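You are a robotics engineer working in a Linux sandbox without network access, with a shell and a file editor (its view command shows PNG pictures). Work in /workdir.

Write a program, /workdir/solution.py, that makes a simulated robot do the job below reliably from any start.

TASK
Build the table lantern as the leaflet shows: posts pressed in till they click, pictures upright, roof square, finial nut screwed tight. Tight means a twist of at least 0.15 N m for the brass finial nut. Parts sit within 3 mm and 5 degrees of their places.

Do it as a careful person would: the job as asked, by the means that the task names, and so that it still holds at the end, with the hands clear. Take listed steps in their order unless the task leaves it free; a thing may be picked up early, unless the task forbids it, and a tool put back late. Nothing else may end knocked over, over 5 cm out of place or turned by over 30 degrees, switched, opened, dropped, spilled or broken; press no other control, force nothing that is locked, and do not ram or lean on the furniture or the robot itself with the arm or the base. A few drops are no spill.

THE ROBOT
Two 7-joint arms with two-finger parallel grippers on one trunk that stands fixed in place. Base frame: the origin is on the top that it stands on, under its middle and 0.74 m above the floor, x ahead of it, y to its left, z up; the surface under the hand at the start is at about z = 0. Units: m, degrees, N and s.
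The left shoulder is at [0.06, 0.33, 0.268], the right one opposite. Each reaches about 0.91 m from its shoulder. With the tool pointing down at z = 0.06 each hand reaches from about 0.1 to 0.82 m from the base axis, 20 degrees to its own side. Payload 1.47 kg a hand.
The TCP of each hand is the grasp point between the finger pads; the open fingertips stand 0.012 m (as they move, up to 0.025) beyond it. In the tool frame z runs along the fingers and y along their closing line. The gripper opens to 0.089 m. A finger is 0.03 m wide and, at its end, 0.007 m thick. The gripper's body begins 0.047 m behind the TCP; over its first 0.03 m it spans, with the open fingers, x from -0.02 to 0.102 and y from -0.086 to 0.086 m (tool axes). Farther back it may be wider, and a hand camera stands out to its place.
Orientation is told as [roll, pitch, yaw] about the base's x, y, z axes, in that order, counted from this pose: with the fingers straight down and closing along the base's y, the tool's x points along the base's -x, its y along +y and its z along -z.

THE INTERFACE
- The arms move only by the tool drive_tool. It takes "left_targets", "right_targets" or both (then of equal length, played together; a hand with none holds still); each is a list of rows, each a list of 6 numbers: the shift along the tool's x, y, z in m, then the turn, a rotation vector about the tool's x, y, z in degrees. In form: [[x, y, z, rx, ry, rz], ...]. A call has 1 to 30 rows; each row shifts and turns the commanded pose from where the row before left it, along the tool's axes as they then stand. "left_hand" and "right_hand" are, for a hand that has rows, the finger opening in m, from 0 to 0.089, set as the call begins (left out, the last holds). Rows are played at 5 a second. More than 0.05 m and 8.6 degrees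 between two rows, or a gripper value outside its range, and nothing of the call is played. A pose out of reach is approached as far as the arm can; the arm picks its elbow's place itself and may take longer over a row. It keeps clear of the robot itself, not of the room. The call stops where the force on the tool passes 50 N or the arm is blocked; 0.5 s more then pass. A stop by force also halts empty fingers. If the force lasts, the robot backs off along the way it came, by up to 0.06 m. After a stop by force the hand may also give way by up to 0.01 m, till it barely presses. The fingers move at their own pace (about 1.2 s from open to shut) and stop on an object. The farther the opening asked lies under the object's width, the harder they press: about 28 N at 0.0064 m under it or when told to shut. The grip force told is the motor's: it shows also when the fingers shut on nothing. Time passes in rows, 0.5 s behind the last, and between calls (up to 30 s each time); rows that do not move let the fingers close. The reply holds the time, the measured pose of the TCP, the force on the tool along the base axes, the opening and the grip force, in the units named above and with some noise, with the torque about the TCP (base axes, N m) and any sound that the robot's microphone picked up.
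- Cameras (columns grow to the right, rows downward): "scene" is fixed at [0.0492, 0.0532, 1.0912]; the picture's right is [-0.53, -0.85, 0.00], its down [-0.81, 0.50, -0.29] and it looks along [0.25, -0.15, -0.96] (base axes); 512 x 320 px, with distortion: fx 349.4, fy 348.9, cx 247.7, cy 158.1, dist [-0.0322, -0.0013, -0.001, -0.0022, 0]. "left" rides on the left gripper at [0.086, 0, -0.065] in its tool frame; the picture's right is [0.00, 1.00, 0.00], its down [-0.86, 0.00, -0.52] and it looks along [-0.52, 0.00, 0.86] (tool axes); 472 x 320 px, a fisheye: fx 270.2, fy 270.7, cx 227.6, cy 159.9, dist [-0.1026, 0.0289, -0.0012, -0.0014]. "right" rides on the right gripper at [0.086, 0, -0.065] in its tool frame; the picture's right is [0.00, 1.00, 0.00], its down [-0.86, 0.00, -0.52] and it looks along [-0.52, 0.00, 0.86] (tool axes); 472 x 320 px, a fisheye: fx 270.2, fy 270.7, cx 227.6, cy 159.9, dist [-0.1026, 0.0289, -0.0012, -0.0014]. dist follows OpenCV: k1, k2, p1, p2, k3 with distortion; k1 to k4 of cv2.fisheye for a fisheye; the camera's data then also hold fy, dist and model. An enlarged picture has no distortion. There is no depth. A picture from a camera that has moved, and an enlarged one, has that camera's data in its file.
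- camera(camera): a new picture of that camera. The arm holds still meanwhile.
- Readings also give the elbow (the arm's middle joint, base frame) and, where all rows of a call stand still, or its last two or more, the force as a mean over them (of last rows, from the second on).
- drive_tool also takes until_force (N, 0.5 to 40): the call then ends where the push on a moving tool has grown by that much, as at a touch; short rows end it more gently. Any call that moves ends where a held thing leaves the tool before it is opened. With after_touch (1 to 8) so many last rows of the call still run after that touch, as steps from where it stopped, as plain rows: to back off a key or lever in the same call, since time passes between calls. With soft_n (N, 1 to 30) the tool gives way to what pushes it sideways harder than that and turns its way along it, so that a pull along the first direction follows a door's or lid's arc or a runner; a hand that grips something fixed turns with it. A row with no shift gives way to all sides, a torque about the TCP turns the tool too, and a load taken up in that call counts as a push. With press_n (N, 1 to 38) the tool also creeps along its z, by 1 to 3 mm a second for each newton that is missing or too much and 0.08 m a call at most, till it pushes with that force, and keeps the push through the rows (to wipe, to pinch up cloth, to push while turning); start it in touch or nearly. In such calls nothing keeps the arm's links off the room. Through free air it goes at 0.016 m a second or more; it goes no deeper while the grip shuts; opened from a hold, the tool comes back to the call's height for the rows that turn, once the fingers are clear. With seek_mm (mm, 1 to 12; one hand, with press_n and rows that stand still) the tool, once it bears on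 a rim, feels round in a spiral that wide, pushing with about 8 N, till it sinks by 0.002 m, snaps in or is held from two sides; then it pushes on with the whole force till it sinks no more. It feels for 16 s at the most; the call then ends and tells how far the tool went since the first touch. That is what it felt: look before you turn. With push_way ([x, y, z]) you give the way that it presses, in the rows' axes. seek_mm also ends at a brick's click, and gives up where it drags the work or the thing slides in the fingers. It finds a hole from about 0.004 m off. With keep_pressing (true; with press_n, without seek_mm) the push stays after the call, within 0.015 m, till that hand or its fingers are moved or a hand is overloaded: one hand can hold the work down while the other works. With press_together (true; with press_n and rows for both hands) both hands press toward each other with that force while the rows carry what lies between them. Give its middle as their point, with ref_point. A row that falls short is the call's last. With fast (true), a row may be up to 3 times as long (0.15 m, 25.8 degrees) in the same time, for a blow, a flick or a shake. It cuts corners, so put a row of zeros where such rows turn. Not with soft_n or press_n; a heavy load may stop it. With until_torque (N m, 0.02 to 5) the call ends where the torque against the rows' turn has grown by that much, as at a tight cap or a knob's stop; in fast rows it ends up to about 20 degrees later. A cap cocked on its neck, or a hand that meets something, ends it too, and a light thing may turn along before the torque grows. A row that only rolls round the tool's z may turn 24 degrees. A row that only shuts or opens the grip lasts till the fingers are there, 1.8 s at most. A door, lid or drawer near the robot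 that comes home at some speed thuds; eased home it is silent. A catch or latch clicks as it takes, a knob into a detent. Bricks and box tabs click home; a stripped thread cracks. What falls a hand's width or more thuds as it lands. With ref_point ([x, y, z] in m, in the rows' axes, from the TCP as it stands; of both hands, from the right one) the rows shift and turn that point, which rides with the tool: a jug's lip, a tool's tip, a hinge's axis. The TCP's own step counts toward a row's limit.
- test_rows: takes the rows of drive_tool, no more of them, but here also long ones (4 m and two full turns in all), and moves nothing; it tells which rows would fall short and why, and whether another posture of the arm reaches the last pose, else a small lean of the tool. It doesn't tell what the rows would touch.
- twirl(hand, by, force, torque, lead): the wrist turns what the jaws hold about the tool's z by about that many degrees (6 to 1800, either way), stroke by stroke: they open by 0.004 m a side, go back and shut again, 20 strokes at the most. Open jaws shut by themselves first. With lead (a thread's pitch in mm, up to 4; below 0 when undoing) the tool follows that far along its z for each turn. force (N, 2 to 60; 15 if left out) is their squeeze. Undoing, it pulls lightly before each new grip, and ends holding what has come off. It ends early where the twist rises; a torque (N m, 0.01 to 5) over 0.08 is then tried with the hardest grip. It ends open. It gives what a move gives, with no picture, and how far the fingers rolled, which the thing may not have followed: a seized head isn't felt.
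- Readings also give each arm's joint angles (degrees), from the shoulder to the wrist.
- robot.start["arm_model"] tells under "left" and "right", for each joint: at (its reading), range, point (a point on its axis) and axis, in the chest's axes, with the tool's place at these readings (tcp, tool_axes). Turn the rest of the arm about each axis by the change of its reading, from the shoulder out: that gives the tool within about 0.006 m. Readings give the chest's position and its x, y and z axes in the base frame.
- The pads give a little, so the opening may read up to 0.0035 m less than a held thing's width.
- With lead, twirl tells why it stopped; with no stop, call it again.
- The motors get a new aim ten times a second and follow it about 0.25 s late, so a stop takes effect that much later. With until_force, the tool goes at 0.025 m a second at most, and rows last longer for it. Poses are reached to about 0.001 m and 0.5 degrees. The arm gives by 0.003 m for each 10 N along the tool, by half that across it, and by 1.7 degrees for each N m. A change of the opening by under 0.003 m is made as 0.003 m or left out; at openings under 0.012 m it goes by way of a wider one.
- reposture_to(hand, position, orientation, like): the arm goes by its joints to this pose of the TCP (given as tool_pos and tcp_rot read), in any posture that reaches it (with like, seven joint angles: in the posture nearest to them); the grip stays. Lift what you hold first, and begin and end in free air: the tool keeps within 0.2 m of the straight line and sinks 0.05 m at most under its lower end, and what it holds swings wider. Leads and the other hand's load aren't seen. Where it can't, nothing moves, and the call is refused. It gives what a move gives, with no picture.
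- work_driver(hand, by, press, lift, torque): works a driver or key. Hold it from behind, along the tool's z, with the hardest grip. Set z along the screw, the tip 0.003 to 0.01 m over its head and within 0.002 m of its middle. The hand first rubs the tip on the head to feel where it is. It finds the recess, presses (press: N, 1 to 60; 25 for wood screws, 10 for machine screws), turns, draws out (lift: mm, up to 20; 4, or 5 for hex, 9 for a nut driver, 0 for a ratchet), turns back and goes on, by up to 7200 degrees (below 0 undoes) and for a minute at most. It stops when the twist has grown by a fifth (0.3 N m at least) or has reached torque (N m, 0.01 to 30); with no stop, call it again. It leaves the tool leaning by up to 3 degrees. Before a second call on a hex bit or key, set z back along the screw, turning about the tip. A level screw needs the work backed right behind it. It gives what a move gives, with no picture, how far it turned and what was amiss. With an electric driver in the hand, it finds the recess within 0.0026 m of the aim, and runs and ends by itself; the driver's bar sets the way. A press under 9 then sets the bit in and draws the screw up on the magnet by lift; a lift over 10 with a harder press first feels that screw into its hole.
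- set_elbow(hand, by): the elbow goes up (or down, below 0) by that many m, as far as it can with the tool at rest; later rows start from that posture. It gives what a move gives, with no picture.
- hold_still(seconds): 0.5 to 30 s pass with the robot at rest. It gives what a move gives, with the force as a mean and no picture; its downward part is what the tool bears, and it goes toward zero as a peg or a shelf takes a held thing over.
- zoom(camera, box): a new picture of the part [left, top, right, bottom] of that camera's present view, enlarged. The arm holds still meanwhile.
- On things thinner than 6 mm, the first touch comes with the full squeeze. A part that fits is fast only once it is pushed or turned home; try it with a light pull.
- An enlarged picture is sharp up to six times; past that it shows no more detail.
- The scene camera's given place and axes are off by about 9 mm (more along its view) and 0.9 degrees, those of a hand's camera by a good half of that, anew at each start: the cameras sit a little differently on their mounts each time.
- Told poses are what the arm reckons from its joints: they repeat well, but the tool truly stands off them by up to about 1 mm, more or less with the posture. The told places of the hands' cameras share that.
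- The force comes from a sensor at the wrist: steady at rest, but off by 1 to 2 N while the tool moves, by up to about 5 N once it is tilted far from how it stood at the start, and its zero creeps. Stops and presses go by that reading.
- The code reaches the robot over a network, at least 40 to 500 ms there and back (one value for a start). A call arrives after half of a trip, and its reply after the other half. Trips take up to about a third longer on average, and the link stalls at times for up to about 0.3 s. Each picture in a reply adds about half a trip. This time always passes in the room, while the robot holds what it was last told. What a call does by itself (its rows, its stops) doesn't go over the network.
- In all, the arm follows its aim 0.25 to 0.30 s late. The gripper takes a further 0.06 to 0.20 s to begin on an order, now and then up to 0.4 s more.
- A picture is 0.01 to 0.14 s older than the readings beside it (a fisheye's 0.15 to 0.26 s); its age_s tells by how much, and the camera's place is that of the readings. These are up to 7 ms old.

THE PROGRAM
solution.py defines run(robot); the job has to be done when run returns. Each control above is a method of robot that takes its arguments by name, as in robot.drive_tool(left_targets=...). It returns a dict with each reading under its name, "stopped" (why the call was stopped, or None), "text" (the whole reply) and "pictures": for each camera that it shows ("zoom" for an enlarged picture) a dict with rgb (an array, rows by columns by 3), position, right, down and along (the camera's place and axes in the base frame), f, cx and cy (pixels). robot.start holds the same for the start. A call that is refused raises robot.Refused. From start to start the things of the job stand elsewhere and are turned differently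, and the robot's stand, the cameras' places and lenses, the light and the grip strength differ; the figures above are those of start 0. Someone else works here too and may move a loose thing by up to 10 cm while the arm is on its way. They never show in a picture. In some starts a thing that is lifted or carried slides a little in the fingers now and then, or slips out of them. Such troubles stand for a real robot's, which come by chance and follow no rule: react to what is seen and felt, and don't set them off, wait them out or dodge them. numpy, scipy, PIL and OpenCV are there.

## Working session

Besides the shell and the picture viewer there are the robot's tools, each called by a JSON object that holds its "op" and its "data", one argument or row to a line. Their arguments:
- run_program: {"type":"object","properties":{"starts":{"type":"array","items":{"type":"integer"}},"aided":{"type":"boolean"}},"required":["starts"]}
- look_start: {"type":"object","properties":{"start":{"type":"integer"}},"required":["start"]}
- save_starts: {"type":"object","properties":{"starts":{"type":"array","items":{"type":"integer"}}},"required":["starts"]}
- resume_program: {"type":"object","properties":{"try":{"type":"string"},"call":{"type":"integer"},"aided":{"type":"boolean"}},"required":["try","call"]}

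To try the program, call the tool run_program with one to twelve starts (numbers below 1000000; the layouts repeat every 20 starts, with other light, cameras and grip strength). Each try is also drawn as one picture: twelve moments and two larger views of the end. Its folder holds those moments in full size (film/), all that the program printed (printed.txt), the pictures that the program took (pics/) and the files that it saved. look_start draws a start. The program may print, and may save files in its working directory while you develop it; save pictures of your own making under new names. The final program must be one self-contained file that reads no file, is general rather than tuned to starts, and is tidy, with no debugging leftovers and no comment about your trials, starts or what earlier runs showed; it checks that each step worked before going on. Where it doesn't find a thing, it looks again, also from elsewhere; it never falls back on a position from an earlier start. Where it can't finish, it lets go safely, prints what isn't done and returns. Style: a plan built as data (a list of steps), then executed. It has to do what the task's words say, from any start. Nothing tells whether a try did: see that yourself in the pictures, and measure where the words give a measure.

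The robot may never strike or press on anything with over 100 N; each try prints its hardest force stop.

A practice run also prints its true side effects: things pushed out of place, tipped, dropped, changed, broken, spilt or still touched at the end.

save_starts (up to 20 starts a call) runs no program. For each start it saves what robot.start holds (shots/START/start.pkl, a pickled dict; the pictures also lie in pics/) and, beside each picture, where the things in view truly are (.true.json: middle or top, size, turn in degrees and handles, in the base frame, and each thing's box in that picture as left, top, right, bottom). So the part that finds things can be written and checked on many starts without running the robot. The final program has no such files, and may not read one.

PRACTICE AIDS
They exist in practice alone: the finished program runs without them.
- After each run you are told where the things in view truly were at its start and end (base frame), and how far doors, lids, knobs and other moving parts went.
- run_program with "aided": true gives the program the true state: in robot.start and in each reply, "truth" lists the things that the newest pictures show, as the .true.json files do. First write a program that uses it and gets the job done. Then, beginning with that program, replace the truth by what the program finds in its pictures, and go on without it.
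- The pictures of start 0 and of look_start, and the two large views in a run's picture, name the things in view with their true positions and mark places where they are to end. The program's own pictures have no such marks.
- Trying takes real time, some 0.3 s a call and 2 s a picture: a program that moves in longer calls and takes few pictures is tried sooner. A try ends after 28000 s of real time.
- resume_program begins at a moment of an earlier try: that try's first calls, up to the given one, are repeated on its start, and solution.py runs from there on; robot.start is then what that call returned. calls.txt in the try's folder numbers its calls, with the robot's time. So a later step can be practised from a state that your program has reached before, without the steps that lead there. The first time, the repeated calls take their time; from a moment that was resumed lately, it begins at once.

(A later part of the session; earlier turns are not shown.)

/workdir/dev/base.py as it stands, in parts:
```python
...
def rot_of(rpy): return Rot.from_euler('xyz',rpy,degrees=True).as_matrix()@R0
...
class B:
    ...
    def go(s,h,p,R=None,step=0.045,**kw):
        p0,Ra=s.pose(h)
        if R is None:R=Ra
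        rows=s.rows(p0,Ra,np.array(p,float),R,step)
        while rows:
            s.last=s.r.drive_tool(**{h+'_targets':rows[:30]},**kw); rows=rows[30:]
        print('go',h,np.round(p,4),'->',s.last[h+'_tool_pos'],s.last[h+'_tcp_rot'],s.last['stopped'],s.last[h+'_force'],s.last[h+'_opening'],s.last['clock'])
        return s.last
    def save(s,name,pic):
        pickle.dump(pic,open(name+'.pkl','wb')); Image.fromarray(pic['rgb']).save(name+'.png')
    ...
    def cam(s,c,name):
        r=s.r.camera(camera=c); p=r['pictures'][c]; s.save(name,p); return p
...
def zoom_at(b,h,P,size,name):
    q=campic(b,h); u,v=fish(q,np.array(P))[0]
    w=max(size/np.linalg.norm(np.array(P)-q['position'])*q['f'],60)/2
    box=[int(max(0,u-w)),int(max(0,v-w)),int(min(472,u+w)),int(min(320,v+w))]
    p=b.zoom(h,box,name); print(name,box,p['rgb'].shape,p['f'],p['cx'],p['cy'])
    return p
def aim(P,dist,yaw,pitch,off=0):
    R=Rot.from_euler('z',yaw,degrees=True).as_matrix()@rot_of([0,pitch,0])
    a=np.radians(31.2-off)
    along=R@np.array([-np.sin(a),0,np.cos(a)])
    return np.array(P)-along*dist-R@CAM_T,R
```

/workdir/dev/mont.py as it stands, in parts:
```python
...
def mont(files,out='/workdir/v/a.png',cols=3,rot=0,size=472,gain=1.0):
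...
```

```bash
cd /workdir; cat > dev/vis0.py <<'EOF'
import numpy as np, cv2, pickle
from scipy.spatial.transform import Rotation as Rot
class View:
    def __init__(s,pic,delta=np.zeros(6)):
        s.rgb=pic['rgb']; s.C0=np.array(pic['position'],float)
        M=np.array([pic['right'],pic['down'],pic['along']],float)
        u,_,vt=np.linalg.svd(M); s.M0=u@vt
        s.f=pic['f']; s.fy=pic.get('fy',s.f); s.c=np.array([pic['cx'],pic['cy']]); s.k=pic['dist'] if pic.get('model')=='fisheye' else None
        s.set(delta)
        s.img=cv2.GaussianBlur(np.sqrt(s.rgb.astype(np.float32)+8)*16,(0,0),1.0)
    def set(s,d):
        s.C=s.C0+s.M0.T@d[:3]; s.M=Rot.from_rotvec(d[3:6]).as_matrix()@s.M0
    def proj(s,P):
        d=(np.asarray(P)-s.C)@s.M.T
        x,y,z=d[...,0],d[...,1],d[...,2]
        if s.k is None: g=1/z
        else:
            r=np.hypot(x,y)+1e-12; th=np.arctan2(r,z); k=s.k
            g=th*(1+k[0]*th**2+k[1]*th**4+k[2]*th**6+k[3]*th**8)/r
        return np.stack([s.f*g*x+s.c[0],s.fy*g*y+s.c[1]],-1)
    def ray(s,uv):
        d=np.array([(uv[0]-s.c[0])/s.f,(uv[1]-s.c[1])/s.fy,1])@s.M
        return d/np.linalg.norm(d)
    def hit(s,uv,z):
        d=s.ray(uv); return s.C+d*(z-s.C[2])/d[2]
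    def rect(s,O,U,V,half,res,nv=None):
        n=int(2*half/res); a=(np.arange(n)-n/2+.5)*res
        P=np.array(O)+a[None,:,None]*np.array(U)+a[:,None,None]*np.array(V)
        uv=s.proj(P).astype(np.float32)
        return cv2.remap(s.rgb,uv[...,0],uv[...,1],cv2.INTER_CUBIC)
def load(f,d=np.zeros(6)): return View(pickle.load(open(f+'.pkl','rb')),d)
def Rz(a): c,s=np.cos(a),np.sin(a); return np.array([[c,-s,0],[s,c,0],[0,0,1]])
def match(v,P,T,R,sig):
    uv=v.proj(P); t=v.proj(P+T*1e-4)-uv; t/=np.linalg.norm(t,axis=1,keepdims=True)+1e-12
    n=np.stack([-t[:,1],t[:,0]],1)
    s=np.arange(-R-1,R+1.01,0.5)
    prof=0
    for o in(-2,0,2):
        q=(uv[:,None]+n[:,None]*s[None,:,None]+t[:,None]*o).astype(np.float32)
        prof=prof+cv2.remap(v.img,q[...,0],q[...,1],cv2.INTER_LINEAR,borderMode=cv2.BORDER_REPLICATE)/3
    g=np.linalg.norm(prof[:,2:]-prof[:,:-2],axis=2); s=s[1:-1]
    pk=(g[:,1:-1]>=g[:,:-2])&(g[:,1:-1]>g[:,2:])
    sc=np.where(pk,np.sqrt(g[:,1:-1])*np.exp(-0.5*(s[1:-1]/sig)**2),0)
    i=sc.argmax(1)+1; j=np.arange(len(P))
    a,b,c=g[j,i-1],g[j,i],g[j,i+1]
    d=s[i]+0.5*0.5*(a-c)/np.minimum(a-2*b+c,-1e-6)
    H,W=v.img.shape[:2]
    ok=(sc.max(1)>0)&(b>2.5)&(uv[:,0]>4)&(uv[:,0]<W-5)&(uv[:,1]>4)&(uv[:,1]<H-5)
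    return uv+n*d[:,None],n,ok,b
def seg(a,b,n,m=0.12):
    a,b=np.array(a,float),np.array(b,float); t=np.linspace(m,1-m,n)[:,None]
    return np.hstack([a+(b-a)*t,np.tile((b-a)/np.linalg.norm(b-a),(n,1))])
def sq(cx,cy,hx,hy,z,n,m=0.12):
    c=[(cx-hx,cy-hy,z),(cx+hx,cy-hy,z),(cx+hx,cy+hy,z),(cx-hx,cy+hy,z)]
    return np.vstack([seg(c[i],c[(i+1)%4],n,m) for i in range(4)])
def circ(cx,cy,r,z,n):
    a=np.arange(n)*2*np.pi/n
    return np.stack([cx+r*np.cos(a),cy+r*np.sin(a),z+0*a,-np.sin(a),np.cos(a),0*a],1)
def draw(v,P,col=(0,255,0),im=None,k=2):
    if im is None: im=cv2.resize((255*(v.rgb/255.)**0.7).astype('uint8'),None,fx=k,fy=k,interpolation=cv2.INTER_CUBIC)
    for u in v.proj(P) if P.shape[1]==3 else P:
        if np.all(np.abs(u)<1e4): cv2.circle(im,(int(round((u[0]*k+(k-1)/2)*16)),int(round((u[1]*k+(k-1)/2)*16))),20,col,-1,cv2.LINE_AA,4)
    return im
EOF
cat > dev/t1.py <<'EOF'
from vis0 import *; from mont import mont
ims=[]
R=Rz(np.radians(-53))
for n in ['r0','r2','r4','l0','l2','l4']:
    v=load('runs/005_start0/'+n)
    im=v.rect([0.31,-0.115,0.03],R[:,0],-R[:,1],0.09,0.18/472)
    for x in range(-80,81,10):
        p=int(236+x/180*472); im[p,::6]=(0,255,255); im[::6,p]=(0,255,255)
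    ims.append(im)
mont(ims,gain=1.4)
EOF
python3 dev/t1.py
```

```text
(no output)
```

View /workdir/v/a.png

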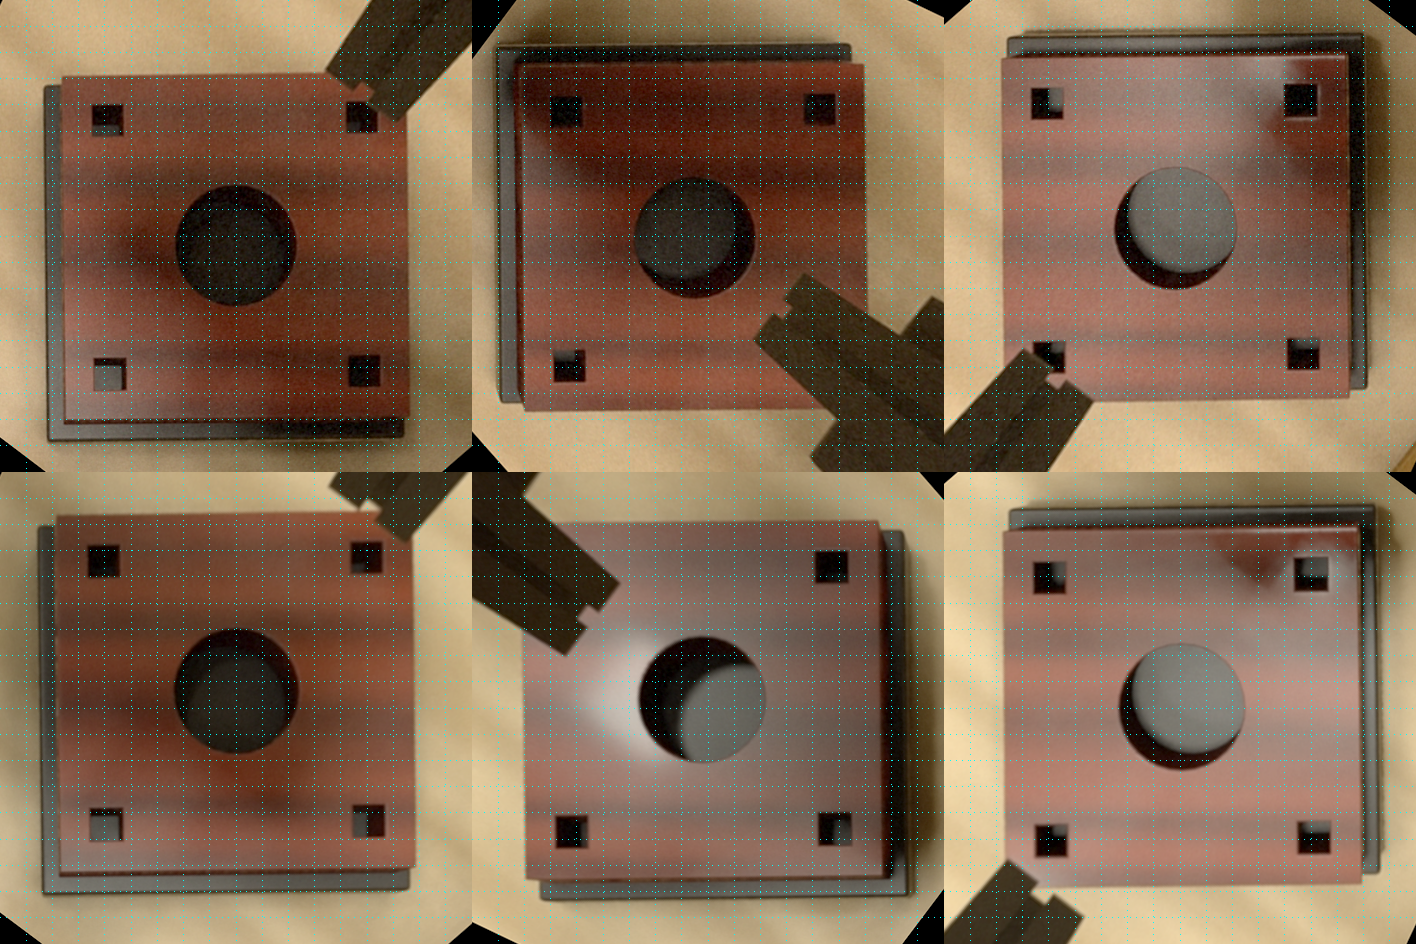

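```bash
cd /workdir; cat > dev/t2.py <<'EOF'
from vis0 import *; from mont import mont
np.set_printoptions(precision=3,suppress=True,linewidth=200)
def model(g):
    a,s,h,r,z=g
    return np.vstack([sq(0,0,a,a,z,20,0.05),circ(0,0,r,z,40)]+[sq(i*s,j*s,h,h,z,4,0.25) for i in(-1,1) for j in(-1,1)])
def place(E,p):
    R=Rz(p[2]); return E[:,:3]@R.T+[p[0],p[1],0],E[:,3:]@R.T
def solve(views,x0,free,verbose=True):
    x=x0.copy()
    def pr(x,i):
        v=views[i]; v.set(x[:6]); P,T=place(model(x[9:14]),x[6:9]); return v.proj(P),P,T
    for it,(R,sig,c) in enumerate([(20,12,12)]*3+[(12,6,6)]*3+[(6,3,3)]*3+[(4,2,1.5)]*4):
        J=[];r=[];G=[]
        for i,v in enumerate(views):
            uv,P,T=pr(x,i); m,n,ok,b=match(v,P,T,R,sig)
            res=((m-uv)*n).sum(1)
            Ji=[]
            for k in free:
                y=x.copy(); y[k]+=1e-5; Ji.append(((pr(y,i)[0]-uv)*n).sum(1)/1e-5)
            J.append(np.array(Ji).T[ok]); r.append(res[ok]); G.append(np.full(ok.sum(),i))
        J=np.vstack(J); r=np.concatenate(r); G=np.concatenate(G)
        w=1/(1+(r/c*2)**2)
        pw=np.diag([1/0.02**2]*len(free))*0.1
        if it<6: pw=np.diag([1/(0.02 if k<9 else 1e-5)**2 for k in free])*0.1
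        H=J.T@(J*w[:,None])+pw
        x[free]+=np.linalg.solve(H,J.T@(w*r))
    print('cam',x[:3]*1e3,np.degrees(x[3:6]),'pose',x[6:8]*1e3,np.degrees(x[8]),'geo',x[9:]*1e3,'rms',np.sqrt((w*r*r).sum()/w.sum()),w.mean())
    return x
def single(v,x):
    y=solve([v],x,[6,7,8]); return y
if __name__=='__main__':
  ims=[]
  for h in 'rl':
    views=[load(f'runs/005_start0/{h}{i}') for i in range(9)]
    x=np.array([0,0,0,0,0,0,0.31,-0.115,np.radians(-53),0.067,0.0493,0.006,0.0235,0.03])
    x=solve(views,x,list(range(14)))
    x[13]=0.03
    x=solve(views,x,list(range(13)))
    np.save(f'dev/cal0{h}.npy',x[:6])
    for v in views: single(v,x)
    for v in views[:3]:
        v.set(x[:6]); ims.append(draw(v,place(model(x[9:]),x[6:9])[0],k=1))
  mont(ims)
EOF
time python3 dev/t2.py
```

```text
cam [ 0.451  4.634 -8.855] [-0.244 -0.39  -0.076] pose [ 308.941 -114.499] -52.33311289499817 geo [67.749 49.788  6.305 23.907 31.061] rms 0.5160794871668573 0.6786609383728166
cam [ 0.967  3.911 -7.33 ] [-0.208 -0.277 -0.192] pose [ 308.974 -114.485] -52.459224672173576 geo [67.855 49.682  6.311 23.885 30.   ] rms 0.5970159027799893 0.6121263115718578
cam [ 0.967  3.911 -7.33 ] [-0.208 -0.277 -0.192] pose [ 309.224 -114.654] -52.44640198638851 geo [67.855 49.682  6.311 23.885 30.   ] rms 0.463069788298018 0.7240000678615435
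cam [ 0.967  3.911 -7.33 ] [-0.208 -0.277 -0.192] pose [ 309.155 -114.466] -52.508860974811924 geo [67.855 49.682  6.311 23.885 30.   ] rms 0.586768356902591 0.6203151698522056
cam [ 0.967  3.911 -7.33 ] [-0.208 -0.277 -0.192] pose [ 308.912 -114.374] -52.38931500180513 geo [67.855 49.682  6.311 23.885 30.   ] rms 0.5300226161137688 0.6669243673550705
cam [ 0.967  3.911 -7.33 ] [-0.208 -0.277 -0.192] pose [ 308.831 -114.363] -52.36011797966012 geo [67.855 49.682  6.311 23.885 30.   ] rms 0.5283043799716306 0.6683653897676819
cam [ 0.967  3.911 -7.33 ] [-0.208 -0.277 -0.192] pose [ 308.939 -114.566] -52.477679315977014 geo [67.855 49.682  6.311 23.885 30.   ] rms 0.4762969429995509 0.7126037180315274
cam [ 0.967  3.911 -7.33 ] [-0.208 -0.277 -0.192] pose [ 309.219 -114.67 ] -52.35836338387456 geo [67.855 49.682  6.311 23.885 30.   ] rms 0.7749550550773628 0.4836399283135748
cam [ 0.967  3.911 -7.33 ] [-0.208 -0.277 -0.192] pose [ 308.667 -114.952] -52.44963203348091 geo [67.855 49.682  6.311 23.885 30.   ] rms 0.4303484216622508 0.7523073124569617
cam [ 0.967  3.911 -7.33 ] [-0.208 -0.277 -0.192] pose [ 308.672 -114.272] -52.4869800980862 geo [67.855 49.682  6.311 23.885 30.   ] rms 0.5883291372339934 0.6190630657079671
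cam [ 0.967  3.911 -7.33 ] [-0.208 -0.277 -0.192] pose [ 309.258 -114.669] -52.4396483683829 geo [67.855 49.682  6.311 23.885 30.   ] rms 0.5680012060951333 0.6355031942200773
cam [-0.905  0.642 -1.835] [-0.411  0.162  0.065] pose [ 312.943 -113.455] -52.33074237734207 geo [67.833 49.998  6.295 24.047 30.439] rms 0.4267875482143563 0.7553908606647073
cam [-0.944  0.537 -1.331] [-0.43   0.154  0.056] pose [ 312.946 -113.429] -52.33590569515933 geo [67.798 49.979  6.297 24.042 30.   ] rms 0.432158135543348 0.7507400754460102
cam [-0.944  0.537 -1.331] [-0.43   0.154  0.056] pose [ 312.976 -113.183] -52.32080229970568 geo [67.798 49.979  6.297 24.042 30.   ] rms 0.4689440682118155 0.7189338713494843
cam [-0.944  0.537 -1.331] [-0.43   0.154  0.056] pose [ 312.943 -113.434] -52.35520982707693 geo [67.798 49.979  6.297 24.042 30.   ] rms 0.31181092610261024 0.8526266272175015
cam [-0.944  0.537 -1.331] [-0.43   0.154  0.056] pose [ 312.995 -113.363] -52.35920780900131 geo [67.798 49.979  6.297 24.042 30.   ] rms 0.30861815912129303 0.8551944236871573
cam [-0.944  0.537 -1.331] [-0.43   0.154  0.056] pose [ 312.928 -113.53 ] -52.238816735947594 geo [67.798 49.979  6.297 24.042 30.   ] rms 0.3641390748438818 0.8092392642773841
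cam [-0.944  0.537 -1.331] [-0.43   0.154  0.056] pose [ 312.815 -113.572] -52.35717655388095 geo [67.798 49.979  6.297 24.042 30.   ] rms 0.41548370559136283 0.7651742109832207
cam [-0.944  0.537 -1.331] [-0.43   0.154  0.056] pose [ 313.052 -113.148] -52.358743499961165 geo [67.798 49.979  6.297 24.042 30.   ] rms 0.4697946599863109 0.7182009147050292
cam [-0.944  0.537 -1.331] [-0.43   0.154  0.056] pose [ 312.846 -113.456] -52.34601657094316 geo [67.798 49.979  6.297 24.042 30.   ] rms 0.42405243117146874 0.7577589827972301
cam [-0.944  0.537 -1.331] [-0.43   0.154  0.056] pose [ 312.824 -113.651] -52.34281904418239 geo [67.798 49.979  6.297 24.042 30.   ] rms 0.4828875810162442 0.7069421199263151
cam [-0.944  0.537 -1.331] [-0.43   0.154  0.056] pose [ 313.011 -113.54 ] -52.29714988848246 geo [67.798 49.979  6.297 24.042 30.   ] rms 0.4031409818773852 0.7758378293635565
real	0m8.882s
user	0m8.858s
sys	0m0.188s
```

```bash
cd /workdir; cat > dev/t3.py <<'EOF'
from vis0 import *; from mont import mont
cal={h:np.load(f'dev/cal0{h}.npy') for h in 'rl'}
def grid(v,O,U,V,half,step,N=700):
    im=v.rect(O,U,V,half,2*half/N).copy()
    im=(255*(im/255.)**0.6).astype('uint8')
    k=int(half/step)
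    for i in range(-k,k+1):
        p=min(int(round(N/2-.5+i*step/half*N/2)),im.shape[0]-1); col=(0,255,255) if i%5 else (0,0,255)
        im[p,::5]=col; im[::5,p]=col
    return im
if __name__=='__main__':
  ims=[]
  R=Rz(np.radians(-79)); v=load('runs/004_start0/pt2',cal['l'])
  ims.append(grid(v,[0.3915,0.147,0.162],R[:,0],-R[:,1],0.015,0.001))
  R=Rz(np.radians(-171)); v=load('runs/004_start0/fr1',cal['r'])
  ims.append(grid(v,[0.193,-0.49,0.012],R[:,0],-R[:,1],0.07,0.01))
  R=Rz(np.radians(-109)); v=load('runs/004_start0/ro2',cal['r'])
  ims.append(grid(v,[0.457,-0.538,0.044],R[:,0],-R[:,1],0.025,0.002))
  R=Rz(np.radians(-79)); v=load('runs/004_start0/po4',cal['l'])
  ims.append(grid(v,[0.3915,0.147,0.162],R[:,0],[0,0,-1],0.02,0.002))
  mont(ims,cols=2,size=700)
EOF
time python3 dev/t3.py
```

```text
real	0m1.535s
user	0m1.636s
sys	0m0.097s
```

View /workdir/v/a.png

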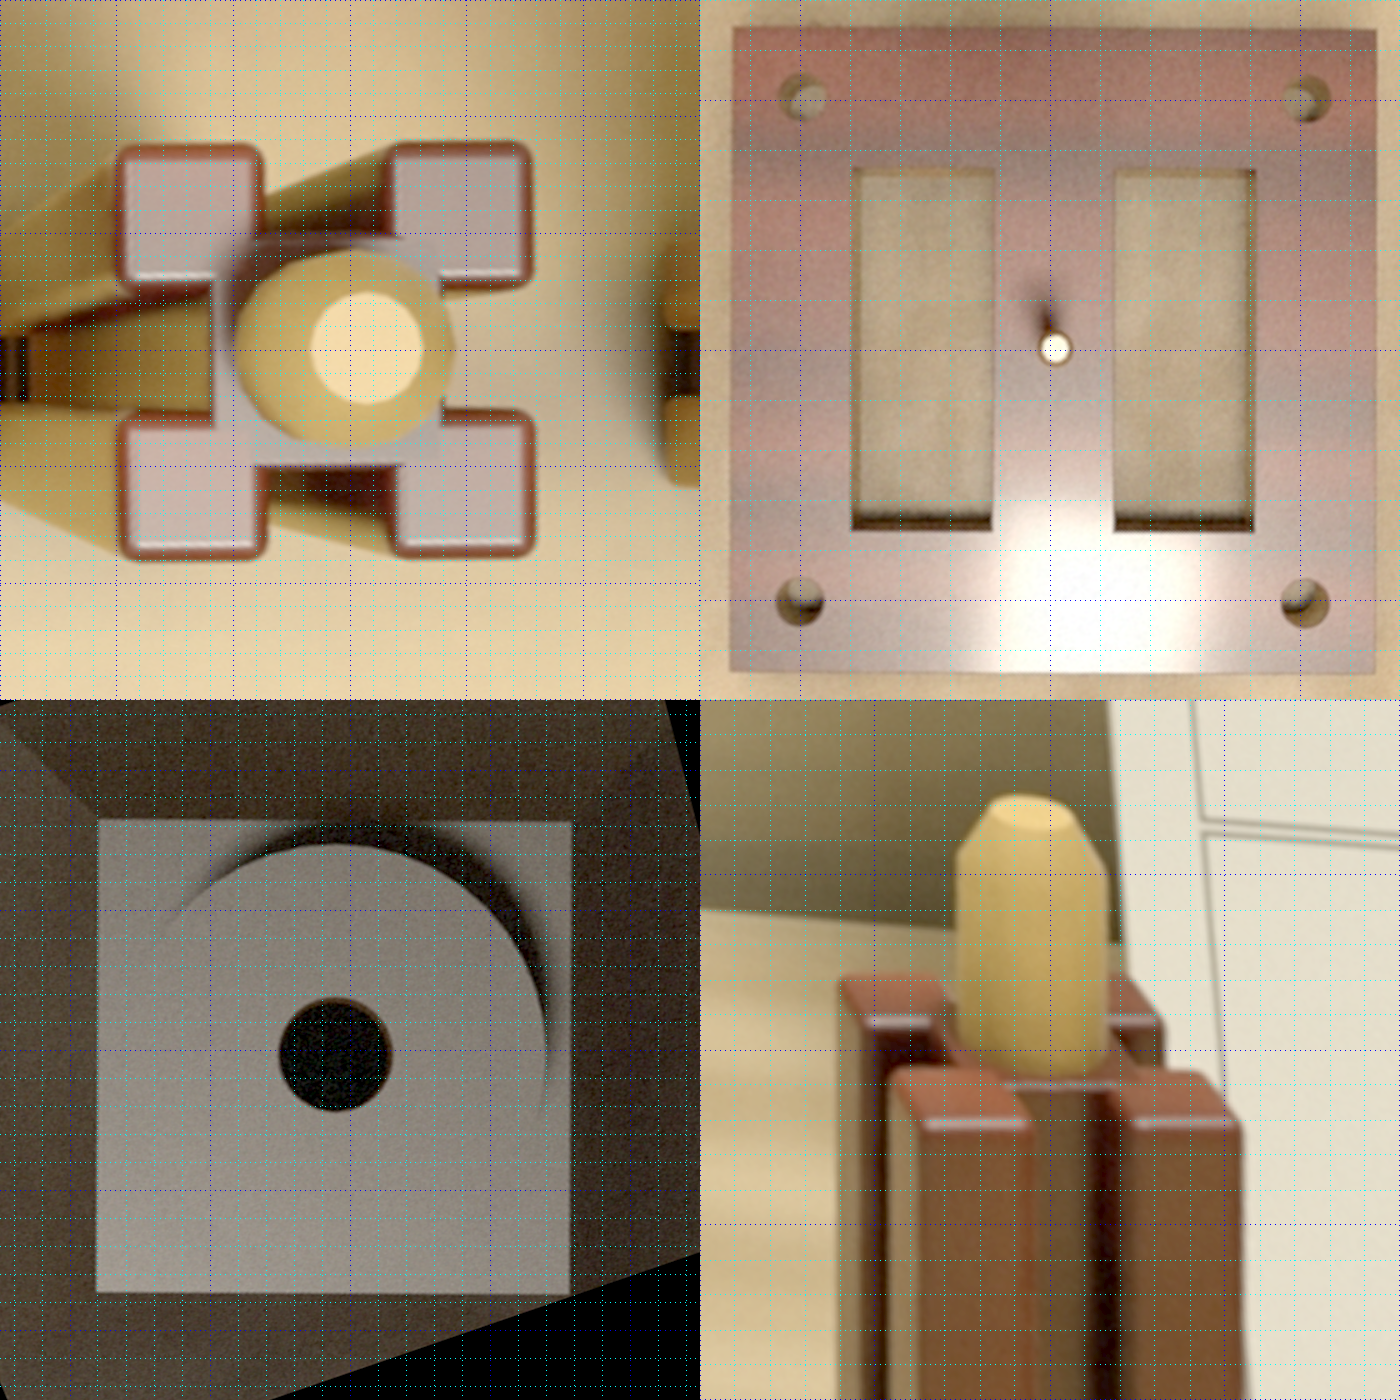

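```bash
cd /workdir
cat dev/base.py > solution.py; cat >> solution.py <<'EOF'
import os
def run(robot):
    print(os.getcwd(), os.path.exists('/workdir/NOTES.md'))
    b=B(robot)
    b.go('left',[0.35,0.25,0.4])
    b.go('right',[0.36,-0.2,0.33],rot_of([0,0,0]))
    P=[0.34,-0.2,0.42]
    b.go('left',[0.35,0.25,0.42],rot_of([0,0,0]))
    b.last=robot.reposture_to(hand='left',position=[0.35,0.15,0.36],orientation=[0,-50,-90]); print(b.last['left_tool_pos'],b.last['left_tcp_rot'],b.last['left_joint angles'])
    def z(n):
        q=zoom_at(b,'left',P,0.36,n); q['read']={k:v for k,v in b.last.items() if k!='pictures'}; b.save(n,q)
    z('g0')
    b.go('right',[0.36,-0.2,0.33],rot_of([0,0,-90])); z('g1')
    b.last=robot.drive_tool(right_targets=[[0]*6],right_hand=0.03); z('g2')
    b.last=robot.drive_tool(right_targets=[[0]*6],right_hand=0.004); z('g3')
    b.last=robot.reposture_to(hand='left',position=[0.3,0.35,0.4],orientation=[0,0,0])
    b.go('right',[0.3,-0.15,0.33],rot_of([0,0,-200+25]),right_hand=0.089)
    b.go('right',[0.3,-0.1,0.25],rot_of([0,-20,-200]))
    b.cam('right','pole'); zoom_at(b,'right',[0,0,0.1],0.35,'pole2')
    b.go('right',[0.35,-0.15,0.3],rot_of([0,0,-150]))
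    b.go('right',[0.35,-0.4,0.3],rot_of([0,0,-30]))
    for n,P,yaw in [('nut',[0.212,0.21,0.015],200),('can',[0.488,0.114,0.04],0),('soc',[0.498,-0.036,0.017],0)]:
        if yaw==200:
            b.go('left',[0.3,0.3,0.3],rot_of([0,0,100]));b.go('left',[0.3,0.3,0.3],rot_of([0,0,200]))
            p,R=aim(P,0.3,yaw,-10,0)
        else:
            p,R=aim(P,0.3,yaw,0,5); p[2]=max(p[2],0.23)
        b.go('left',p,R); robot.hold_still(seconds=0.5); zoom_at(b,'left',P,0.1 if n=='can' else 0.06,n)
        if yaw==200: b.go('left',[0.3,0.3,0.3],rot_of([0,0,100]));b.go('left',[0.4,0.2,0.3],rot_of([0,0,0]))
    for n,P in [('fr',[0.193,-0.49,0.03]),('ro',[0.457,-0.538,0.03])]:
        b.go('right',[0.35,-0.45,0.3],rot_of([0,0,-90]))
        p,R=aim(P,0.3,-170 if n=='fr' else -80,-20,0); b.go('right',p,R); robot.hold_still(seconds=0.5); zoom_at(b,'right',P,0.18,n)
EOF
```

```text
(no output)
```

{"op": "run_program", "data": {
  "starts": [0]
}}

```text
start 0: the program ran to its end; ended at 63 s after 39 calls; force stops 0; side effects: none; picture: runs/007_start0/film.png
truly, at the start (base frame, m): lantern base middle [0.31, -0.115, 0.015], turned -53.0 degrees; painted panel middle [0.257, -0.303, 0.076], turned -92.0 degrees; painted panel middle [0.301, -0.304, 0.076], turned -92.0 degrees; painted panel middle [0.349, -0.306, 0.076], turned -92.0 degrees; painted panel middle [0.397, -0.307, 0.076], turned -92.0 degrees; brass candle socket middle [0.498, -0.036, 0.017], turned 4.0 degrees; battery candle middle [0.488, 0.114, 0.04], turned -23.0 degrees; lantern top frame middle [0.193, -0.49, 0.036], turned -171.0 degrees; lantern roof middle [0.457, -0.538, 0.022], turned -109.0 degrees; lantern post middle [0.37, 0.244, 0.092], turned -79.0 degrees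; lantern post middle [0.379, 0.195, 0.092], turned -79.0 degrees; lantern post middle [0.389, 0.146, 0.092], turned -79.0 degrees; lantern post middle [0.399, 0.097, 0.092], turned -79.0 degrees; brass finial nut middle [0.212, 0.21, 0.015], turned -138.0 degrees; panel holder middle [0.327, -0.305, 0.015], turned -92.0 degrees; leaflet middle [0.654, -0.1, 0.133], turned -90.0 degrees
truly, at the end (base frame, m): lantern base middle [0.31, -0.115, 0.015], turned -53.0 degrees; painted panel middle [0.257, -0.303, 0.076], turned -92.0 degrees; painted panel middle [0.301, -0.304, 0.076], turned -92.0 degrees; painted panel middle [0.349, -0.306, 0.076], turned -92.0 degrees; painted panel middle [0.397, -0.307, 0.076], turned -92.0 degrees; brass candle socket middle [0.498, -0.036, 0.017], turned 4.0 degrees; battery candle middle [0.488, 0.114, 0.04], turned -23.0 degrees; lantern top frame middle [0.193, -0.49, 0.036], turned -171.0 degrees; lantern roof middle [0.457, -0.538, 0.022], turned -109.0 degrees; lantern post middle [0.385, 0.259, 0.094], turned -77.0 degrees; lantern post middle [0.38, 0.195, 0.092], turned -79.0 degrees; lantern post middle [0.39, 0.147, 0.092], turned -79.0 degrees; lantern post middle [0.399, 0.097, 0.092], turned -79.0 degrees; brass finial nut middle [0.212, 0.21, 0.015], turned -138.0 degrees; panel holder middle [0.327, -0.305, 0.015], turned -92.0 degrees; leaflet middle [0.654, -0.1, 0.133], turned -90.0 degrees
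left [0.35 0.25 0.42] -> [0.3503, 0.2498, 0.4193] [-0.1, 0.0, 0.1] None [0.2, 0.4, 0.2] 0.0889 3.3
[0.3501, 0.1499, 0.3597] [0.0, -50.0, -89.9] [-19.0, -38.4, 12.9, 139.7, 57.1, 90.2, 74.3]
g0 [115, 144, 325, 320] (472, 472, 3) 466.4 256.1 68.8
go right [ 0.36 -0.2   0.33] -> [0.36, -0.1999, 0.3298] [0.0, -0.1, -90.3] None [0.1, -0.2, 0.2] 0.0889 12.3
g1 [115, 144, 326, 320] (472, 472, 3) 463.8 254.7 69.7
g2 [115, 144, 326, 320] (472, 472, 3) 463.8 254.7 69.7
g3 [115, 144, 326, 320] (472, 472, 3) 463.8 254.7 69.7
go right [ 0.3  -0.15  0.33] -> [0.299, -0.15, 0.3302] [0.0, 0.1, -175.1] None [0.3, -0.2, -0.1] 0.0889 22.9
go right [ 0.3  -0.1   0.25] -> [0.3007, -0.1002, 0.2498] [0.0, -20.2, 160.1] None [0.3, -0.1, 0.2] 0.0889 24.4
pole2 [129, 128, 335, 320] (472, 472, 3) 477.9 224.0 81.8
go right [ 0.35 -0.15  0.3 ] -> [0.3499, -0.1499, 0.3006] [0.3, 0.0, -149.9] None [0.1, 0.0, -0.1] 0.0889 27.4
go right [ 0.35 -0.4   0.3 ] -> [0.349, -0.4003, 0.2984] [0.4, 0.3, -30.0] None [0.4, 0.0, -0.2] 0.0889 31.1
go left [0.3 0.3 0.3] -> [0.2996, 0.2997, 0.2995] [0.0, -0.1, 99.9] None [0.1, 0.1, 0.0] 0.0889 35.5
go left [0.3 0.3 0.3] -> [0.2999, 0.2998, 0.2996] [0.2, 0.0, 114.3] None [-0.1, 0.3, 0.0] 0.0889 36.8
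go left [0.3075 0.2448 0.1916] -> [0.2999, 0.2999, 0.2994] [0.2, 0.0, 114.3] None [-0.1, 0.4, 0.0] 0.0889 37.7
nut [282, 19, 342, 79] (472, 472, 3) 1393.6 -284.7 913.6
go left [0.3 0.3 0.3] -> [0.3002, 0.3001, 0.3005] [0.0, -0.1, 100.0] None [0.3, 0.5, -0.5] 0.0889 40.5
go left [0.4 0.2 0.3] -> [0.4002, 0.1995, 0.3007] [-0.2, 0.1, 0.1] None [0.0, 0.2, 0.0] 0.0889 43.9
go left [0.4415 0.114  0.2442] -> [0.4419, 0.1144, 0.2441] [0.3, 0.0, 0.0] None [-0.7, 0.6, -0.1] 0.0889 45.2
can [179, 89, 270, 179] (472, 472, 3) 1342.5 252.4 371.8
go left [ 0.4515 -0.036   0.23  ] -> [0.4502, -0.0153, 0.233] [-0.3, -0.2, 0.0] None [0.0, 0.5, 0.0] 0.0889 48.3
soc [179, 100, 239, 160] (472, 472, 3) 1760.8 362.0 437.3
go right [ 0.35 -0.45  0.3 ] -> [0.3496, -0.4499, 0.3004] [0.4, -0.1, -90.0] None [0.2, 0.0, -0.2] 0.0889 52.3
go right [ 0.3218 -0.4673  0.1863] -> [0.3217, -0.4677, 0.1866] [-0.1, -20.2, -169.8] None [0.1, -0.3, 0.0] 0.0889 55.2
fr [146, 78, 308, 240] (472, 472, 3) 723.2 237.7 238.6
go right [ 0.35 -0.45  0.3 ] -> [0.35, -0.4498, 0.2993] [-0.1, -0.2, -90.0] None [0.2, -0.2, -0.3] 0.0889 59.9
go right [ 0.4343 -0.4092  0.1863] -> [0.4343, -0.4094, 0.1875] [-0.1, -19.9, -80.1] None [0.7, 0.0, 0.1] 0.0889 61.4
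ro [147, 78, 309, 240] (472, 472, 3) 723.8 234.5 238.8
```

```bash
cd /workdir; head -5 runs/007_start0/printed.txt; ls runs/007_start0/film; python3 dev/mont.py runs/007_start0/film $(ls runs/007_start0/film) -c 4 -s 380 -o b; python3 dev/mont.py runs/007_start0 g0 g1 g2 g3 pole2 can soc fr ro -r 180 -g 1.5
```

```text
/workdir/runs/007_start0 True
go left [0.35 0.25 0.4 ] -> [0.3494, 0.2501, 0.4007] [-0.4, -0.1, 0.1] None [-0.2, 0.5, -0.3] 0.0889 1.3
go right [ 0.36 -0.2   0.33] -> [0.3595, -0.2003, 0.33] [0.0, -0.1, 0.1] None [0.0, 0.0, -0.2] 0.0889 2.4
go left [0.35 0.25 0.42] -> [0.3503, 0.2498, 0.4193] [-0.1, 0.0, 0.1] None [0.2, 0.4, 0.2] 0.0889 3.3
[0.3501, 0.1499, 0.3597] [0.0, -50.0, -89.9] [-19.0, -38.4, 12.9, 139.7, 57.1, 90.2, 74.3]
00_0s.png
01_9s.png
02_15s.png
03_23s.png
04_31s.png
05_37s.png
06_37s.png
07_44s.png
08_50s.png
09_55s.png
10_61s.png
11_63s.png
```

View /workdir/runs/007_start0/film.png

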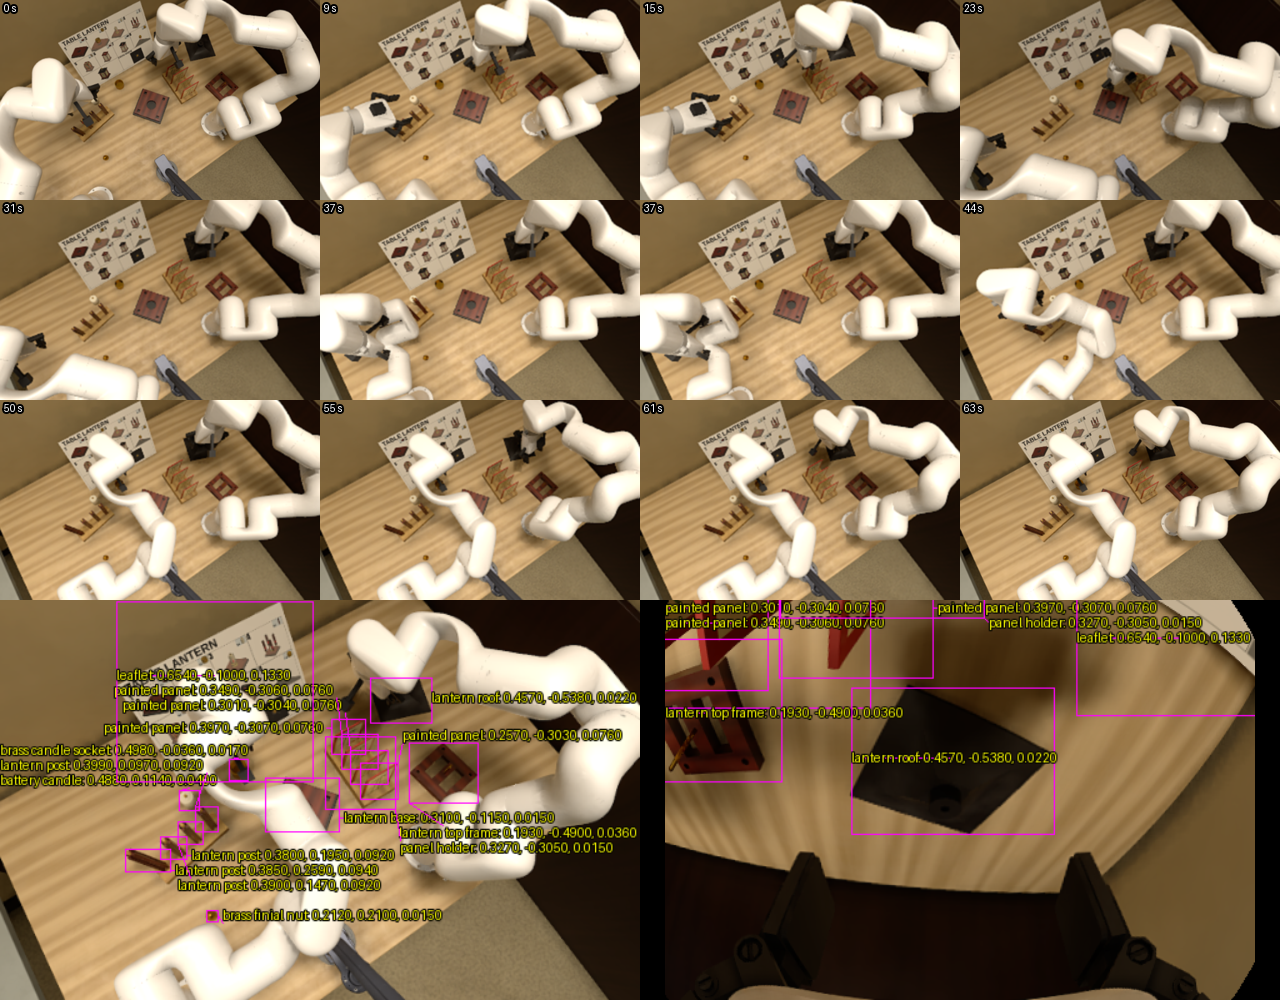

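View /workdir/v/a.png

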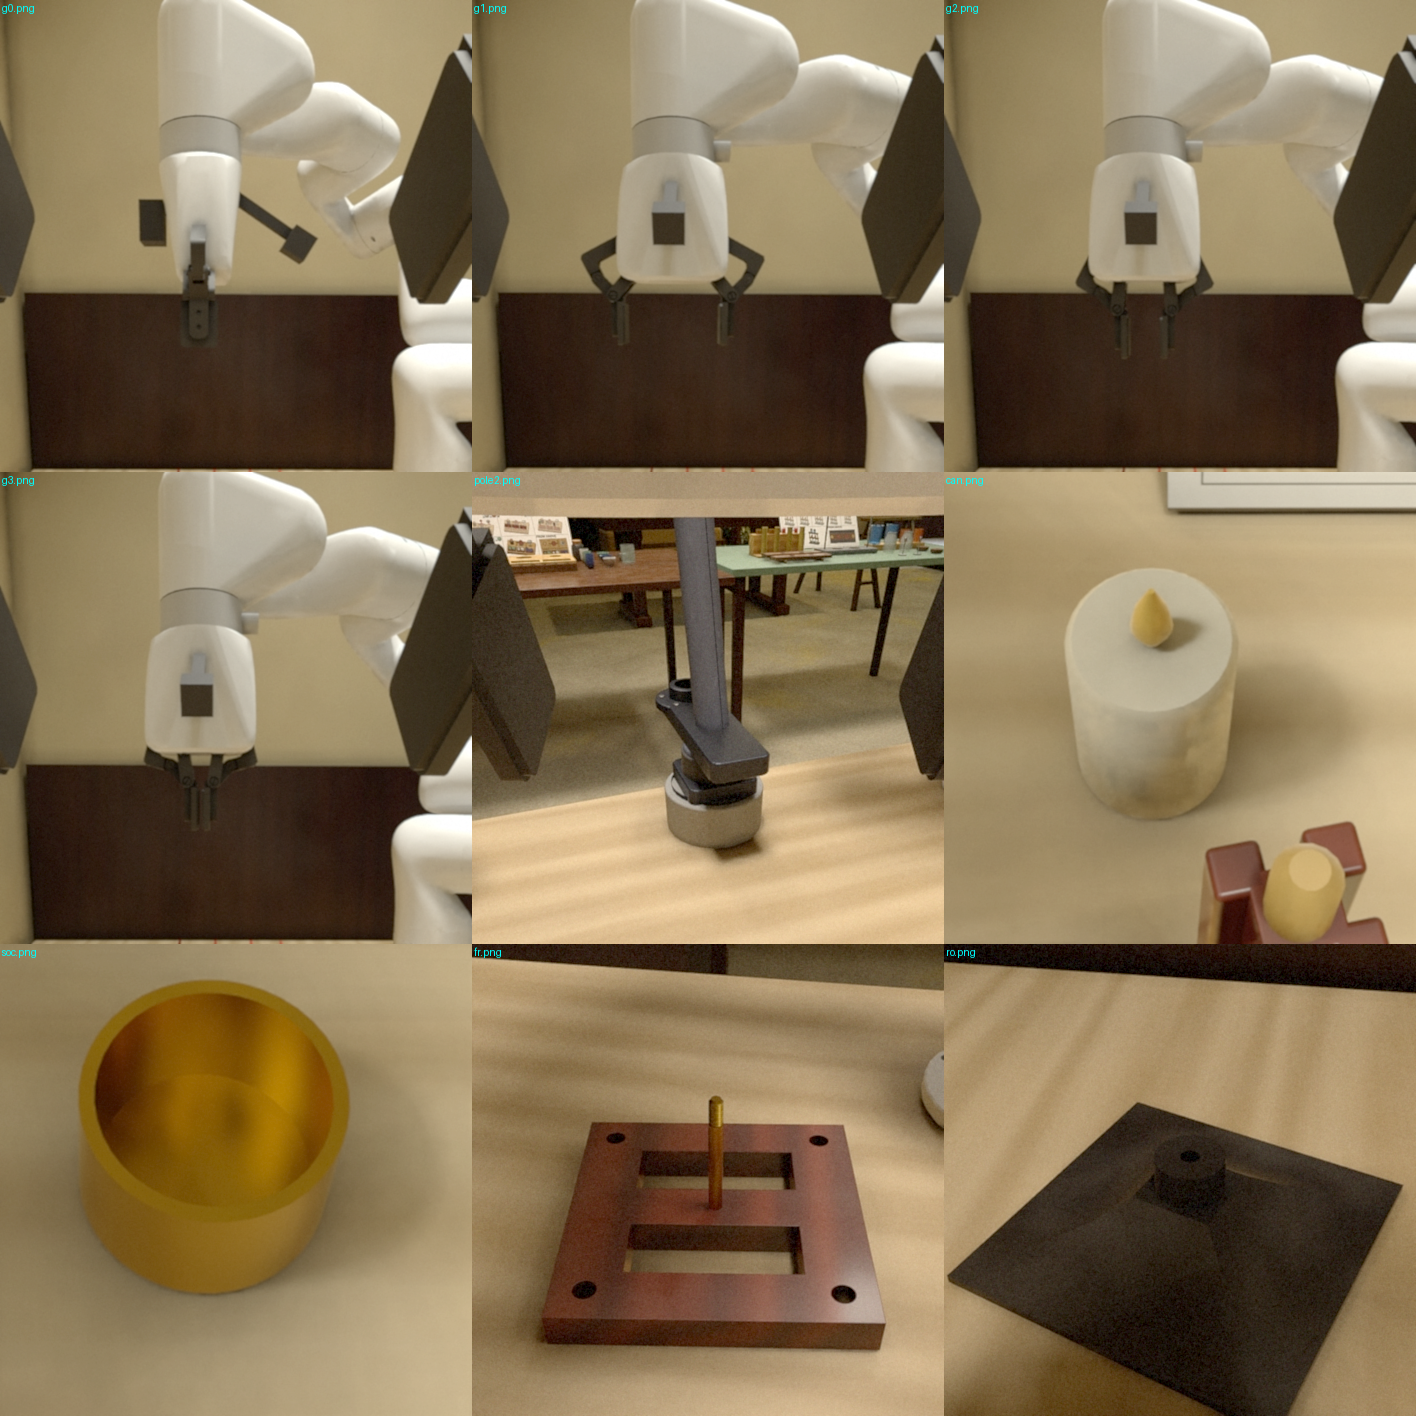

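```bash
cd /workdir; cat > dev/t4.py <<'EOF'
from t3 import *
ims=[]
for n in ['g0','g1','g2']:
    v=load('runs/007_start0/'+n,cal['l'])
    ims.append(grid(v,[0.363,-0.2,0.33+0.08],[-1,0,0],[0,0,-1],0.12,0.01,472))
v=load('runs/007_start0/can',cal['l']); d=np.array([0.49,0.115,0])-v.C; d[2]=0; d/=np.linalg.norm(d); U=np.array([d[1],-d[0],0])
ims.append(grid(v,[0.4905,0.1155,0.04],U,[0,0,-1],0.06,0.01,472))
v=load('runs/007_start0/fr',cal['r']); d=np.array([0.193,-0.49,0])-v.C; d[2]=0; d/=np.linalg.norm(d); U=np.array([d[1],-d[0],0])
ims.append(grid(v,[0.193,-0.49,0.04],U,[0,0,-1],0.05,0.01,472))
v=load('runs/007_start0/ro',cal['r']); d=np.array([0.457,-0.538,0])-v.C; d[2]=0; d/=np.linalg.norm(d); U=np.array([d[1],-d[0],0])
ims.append(grid(v,[0.457,-0.538,0.03],U,[0,0,-1],0.04,0.01,472))
mont(ims)
ims=[]
v=load('runs/007_start0/soc',cal['l']); ims.append(grid(v,[0.5005,-0.035,0.034],[0,-1,0],[-1,0,0],0.03,0.002,472))
v=load('runs/004_start0/nut',cal['l']); ims.append(grid(v,[0.213,0.211,0.016],[0,-1,0],[-1,0,0],0.02,0.002,472))
v=load('runs/004_start0/nut',cal['l']); ims.append(grid(v,[0.213,0.211,0.0],[0,-1,0],[-1,0,0],0.02,0.002,472))
for n in ['f60','f20','f0']: ims.append(load('runs/005_start0/'+n).rgb)
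mont(ims,'/workdir/v/b.png',gain=1.5)
EOF
python3 dev/t4.py
```

```text
(no output)
```

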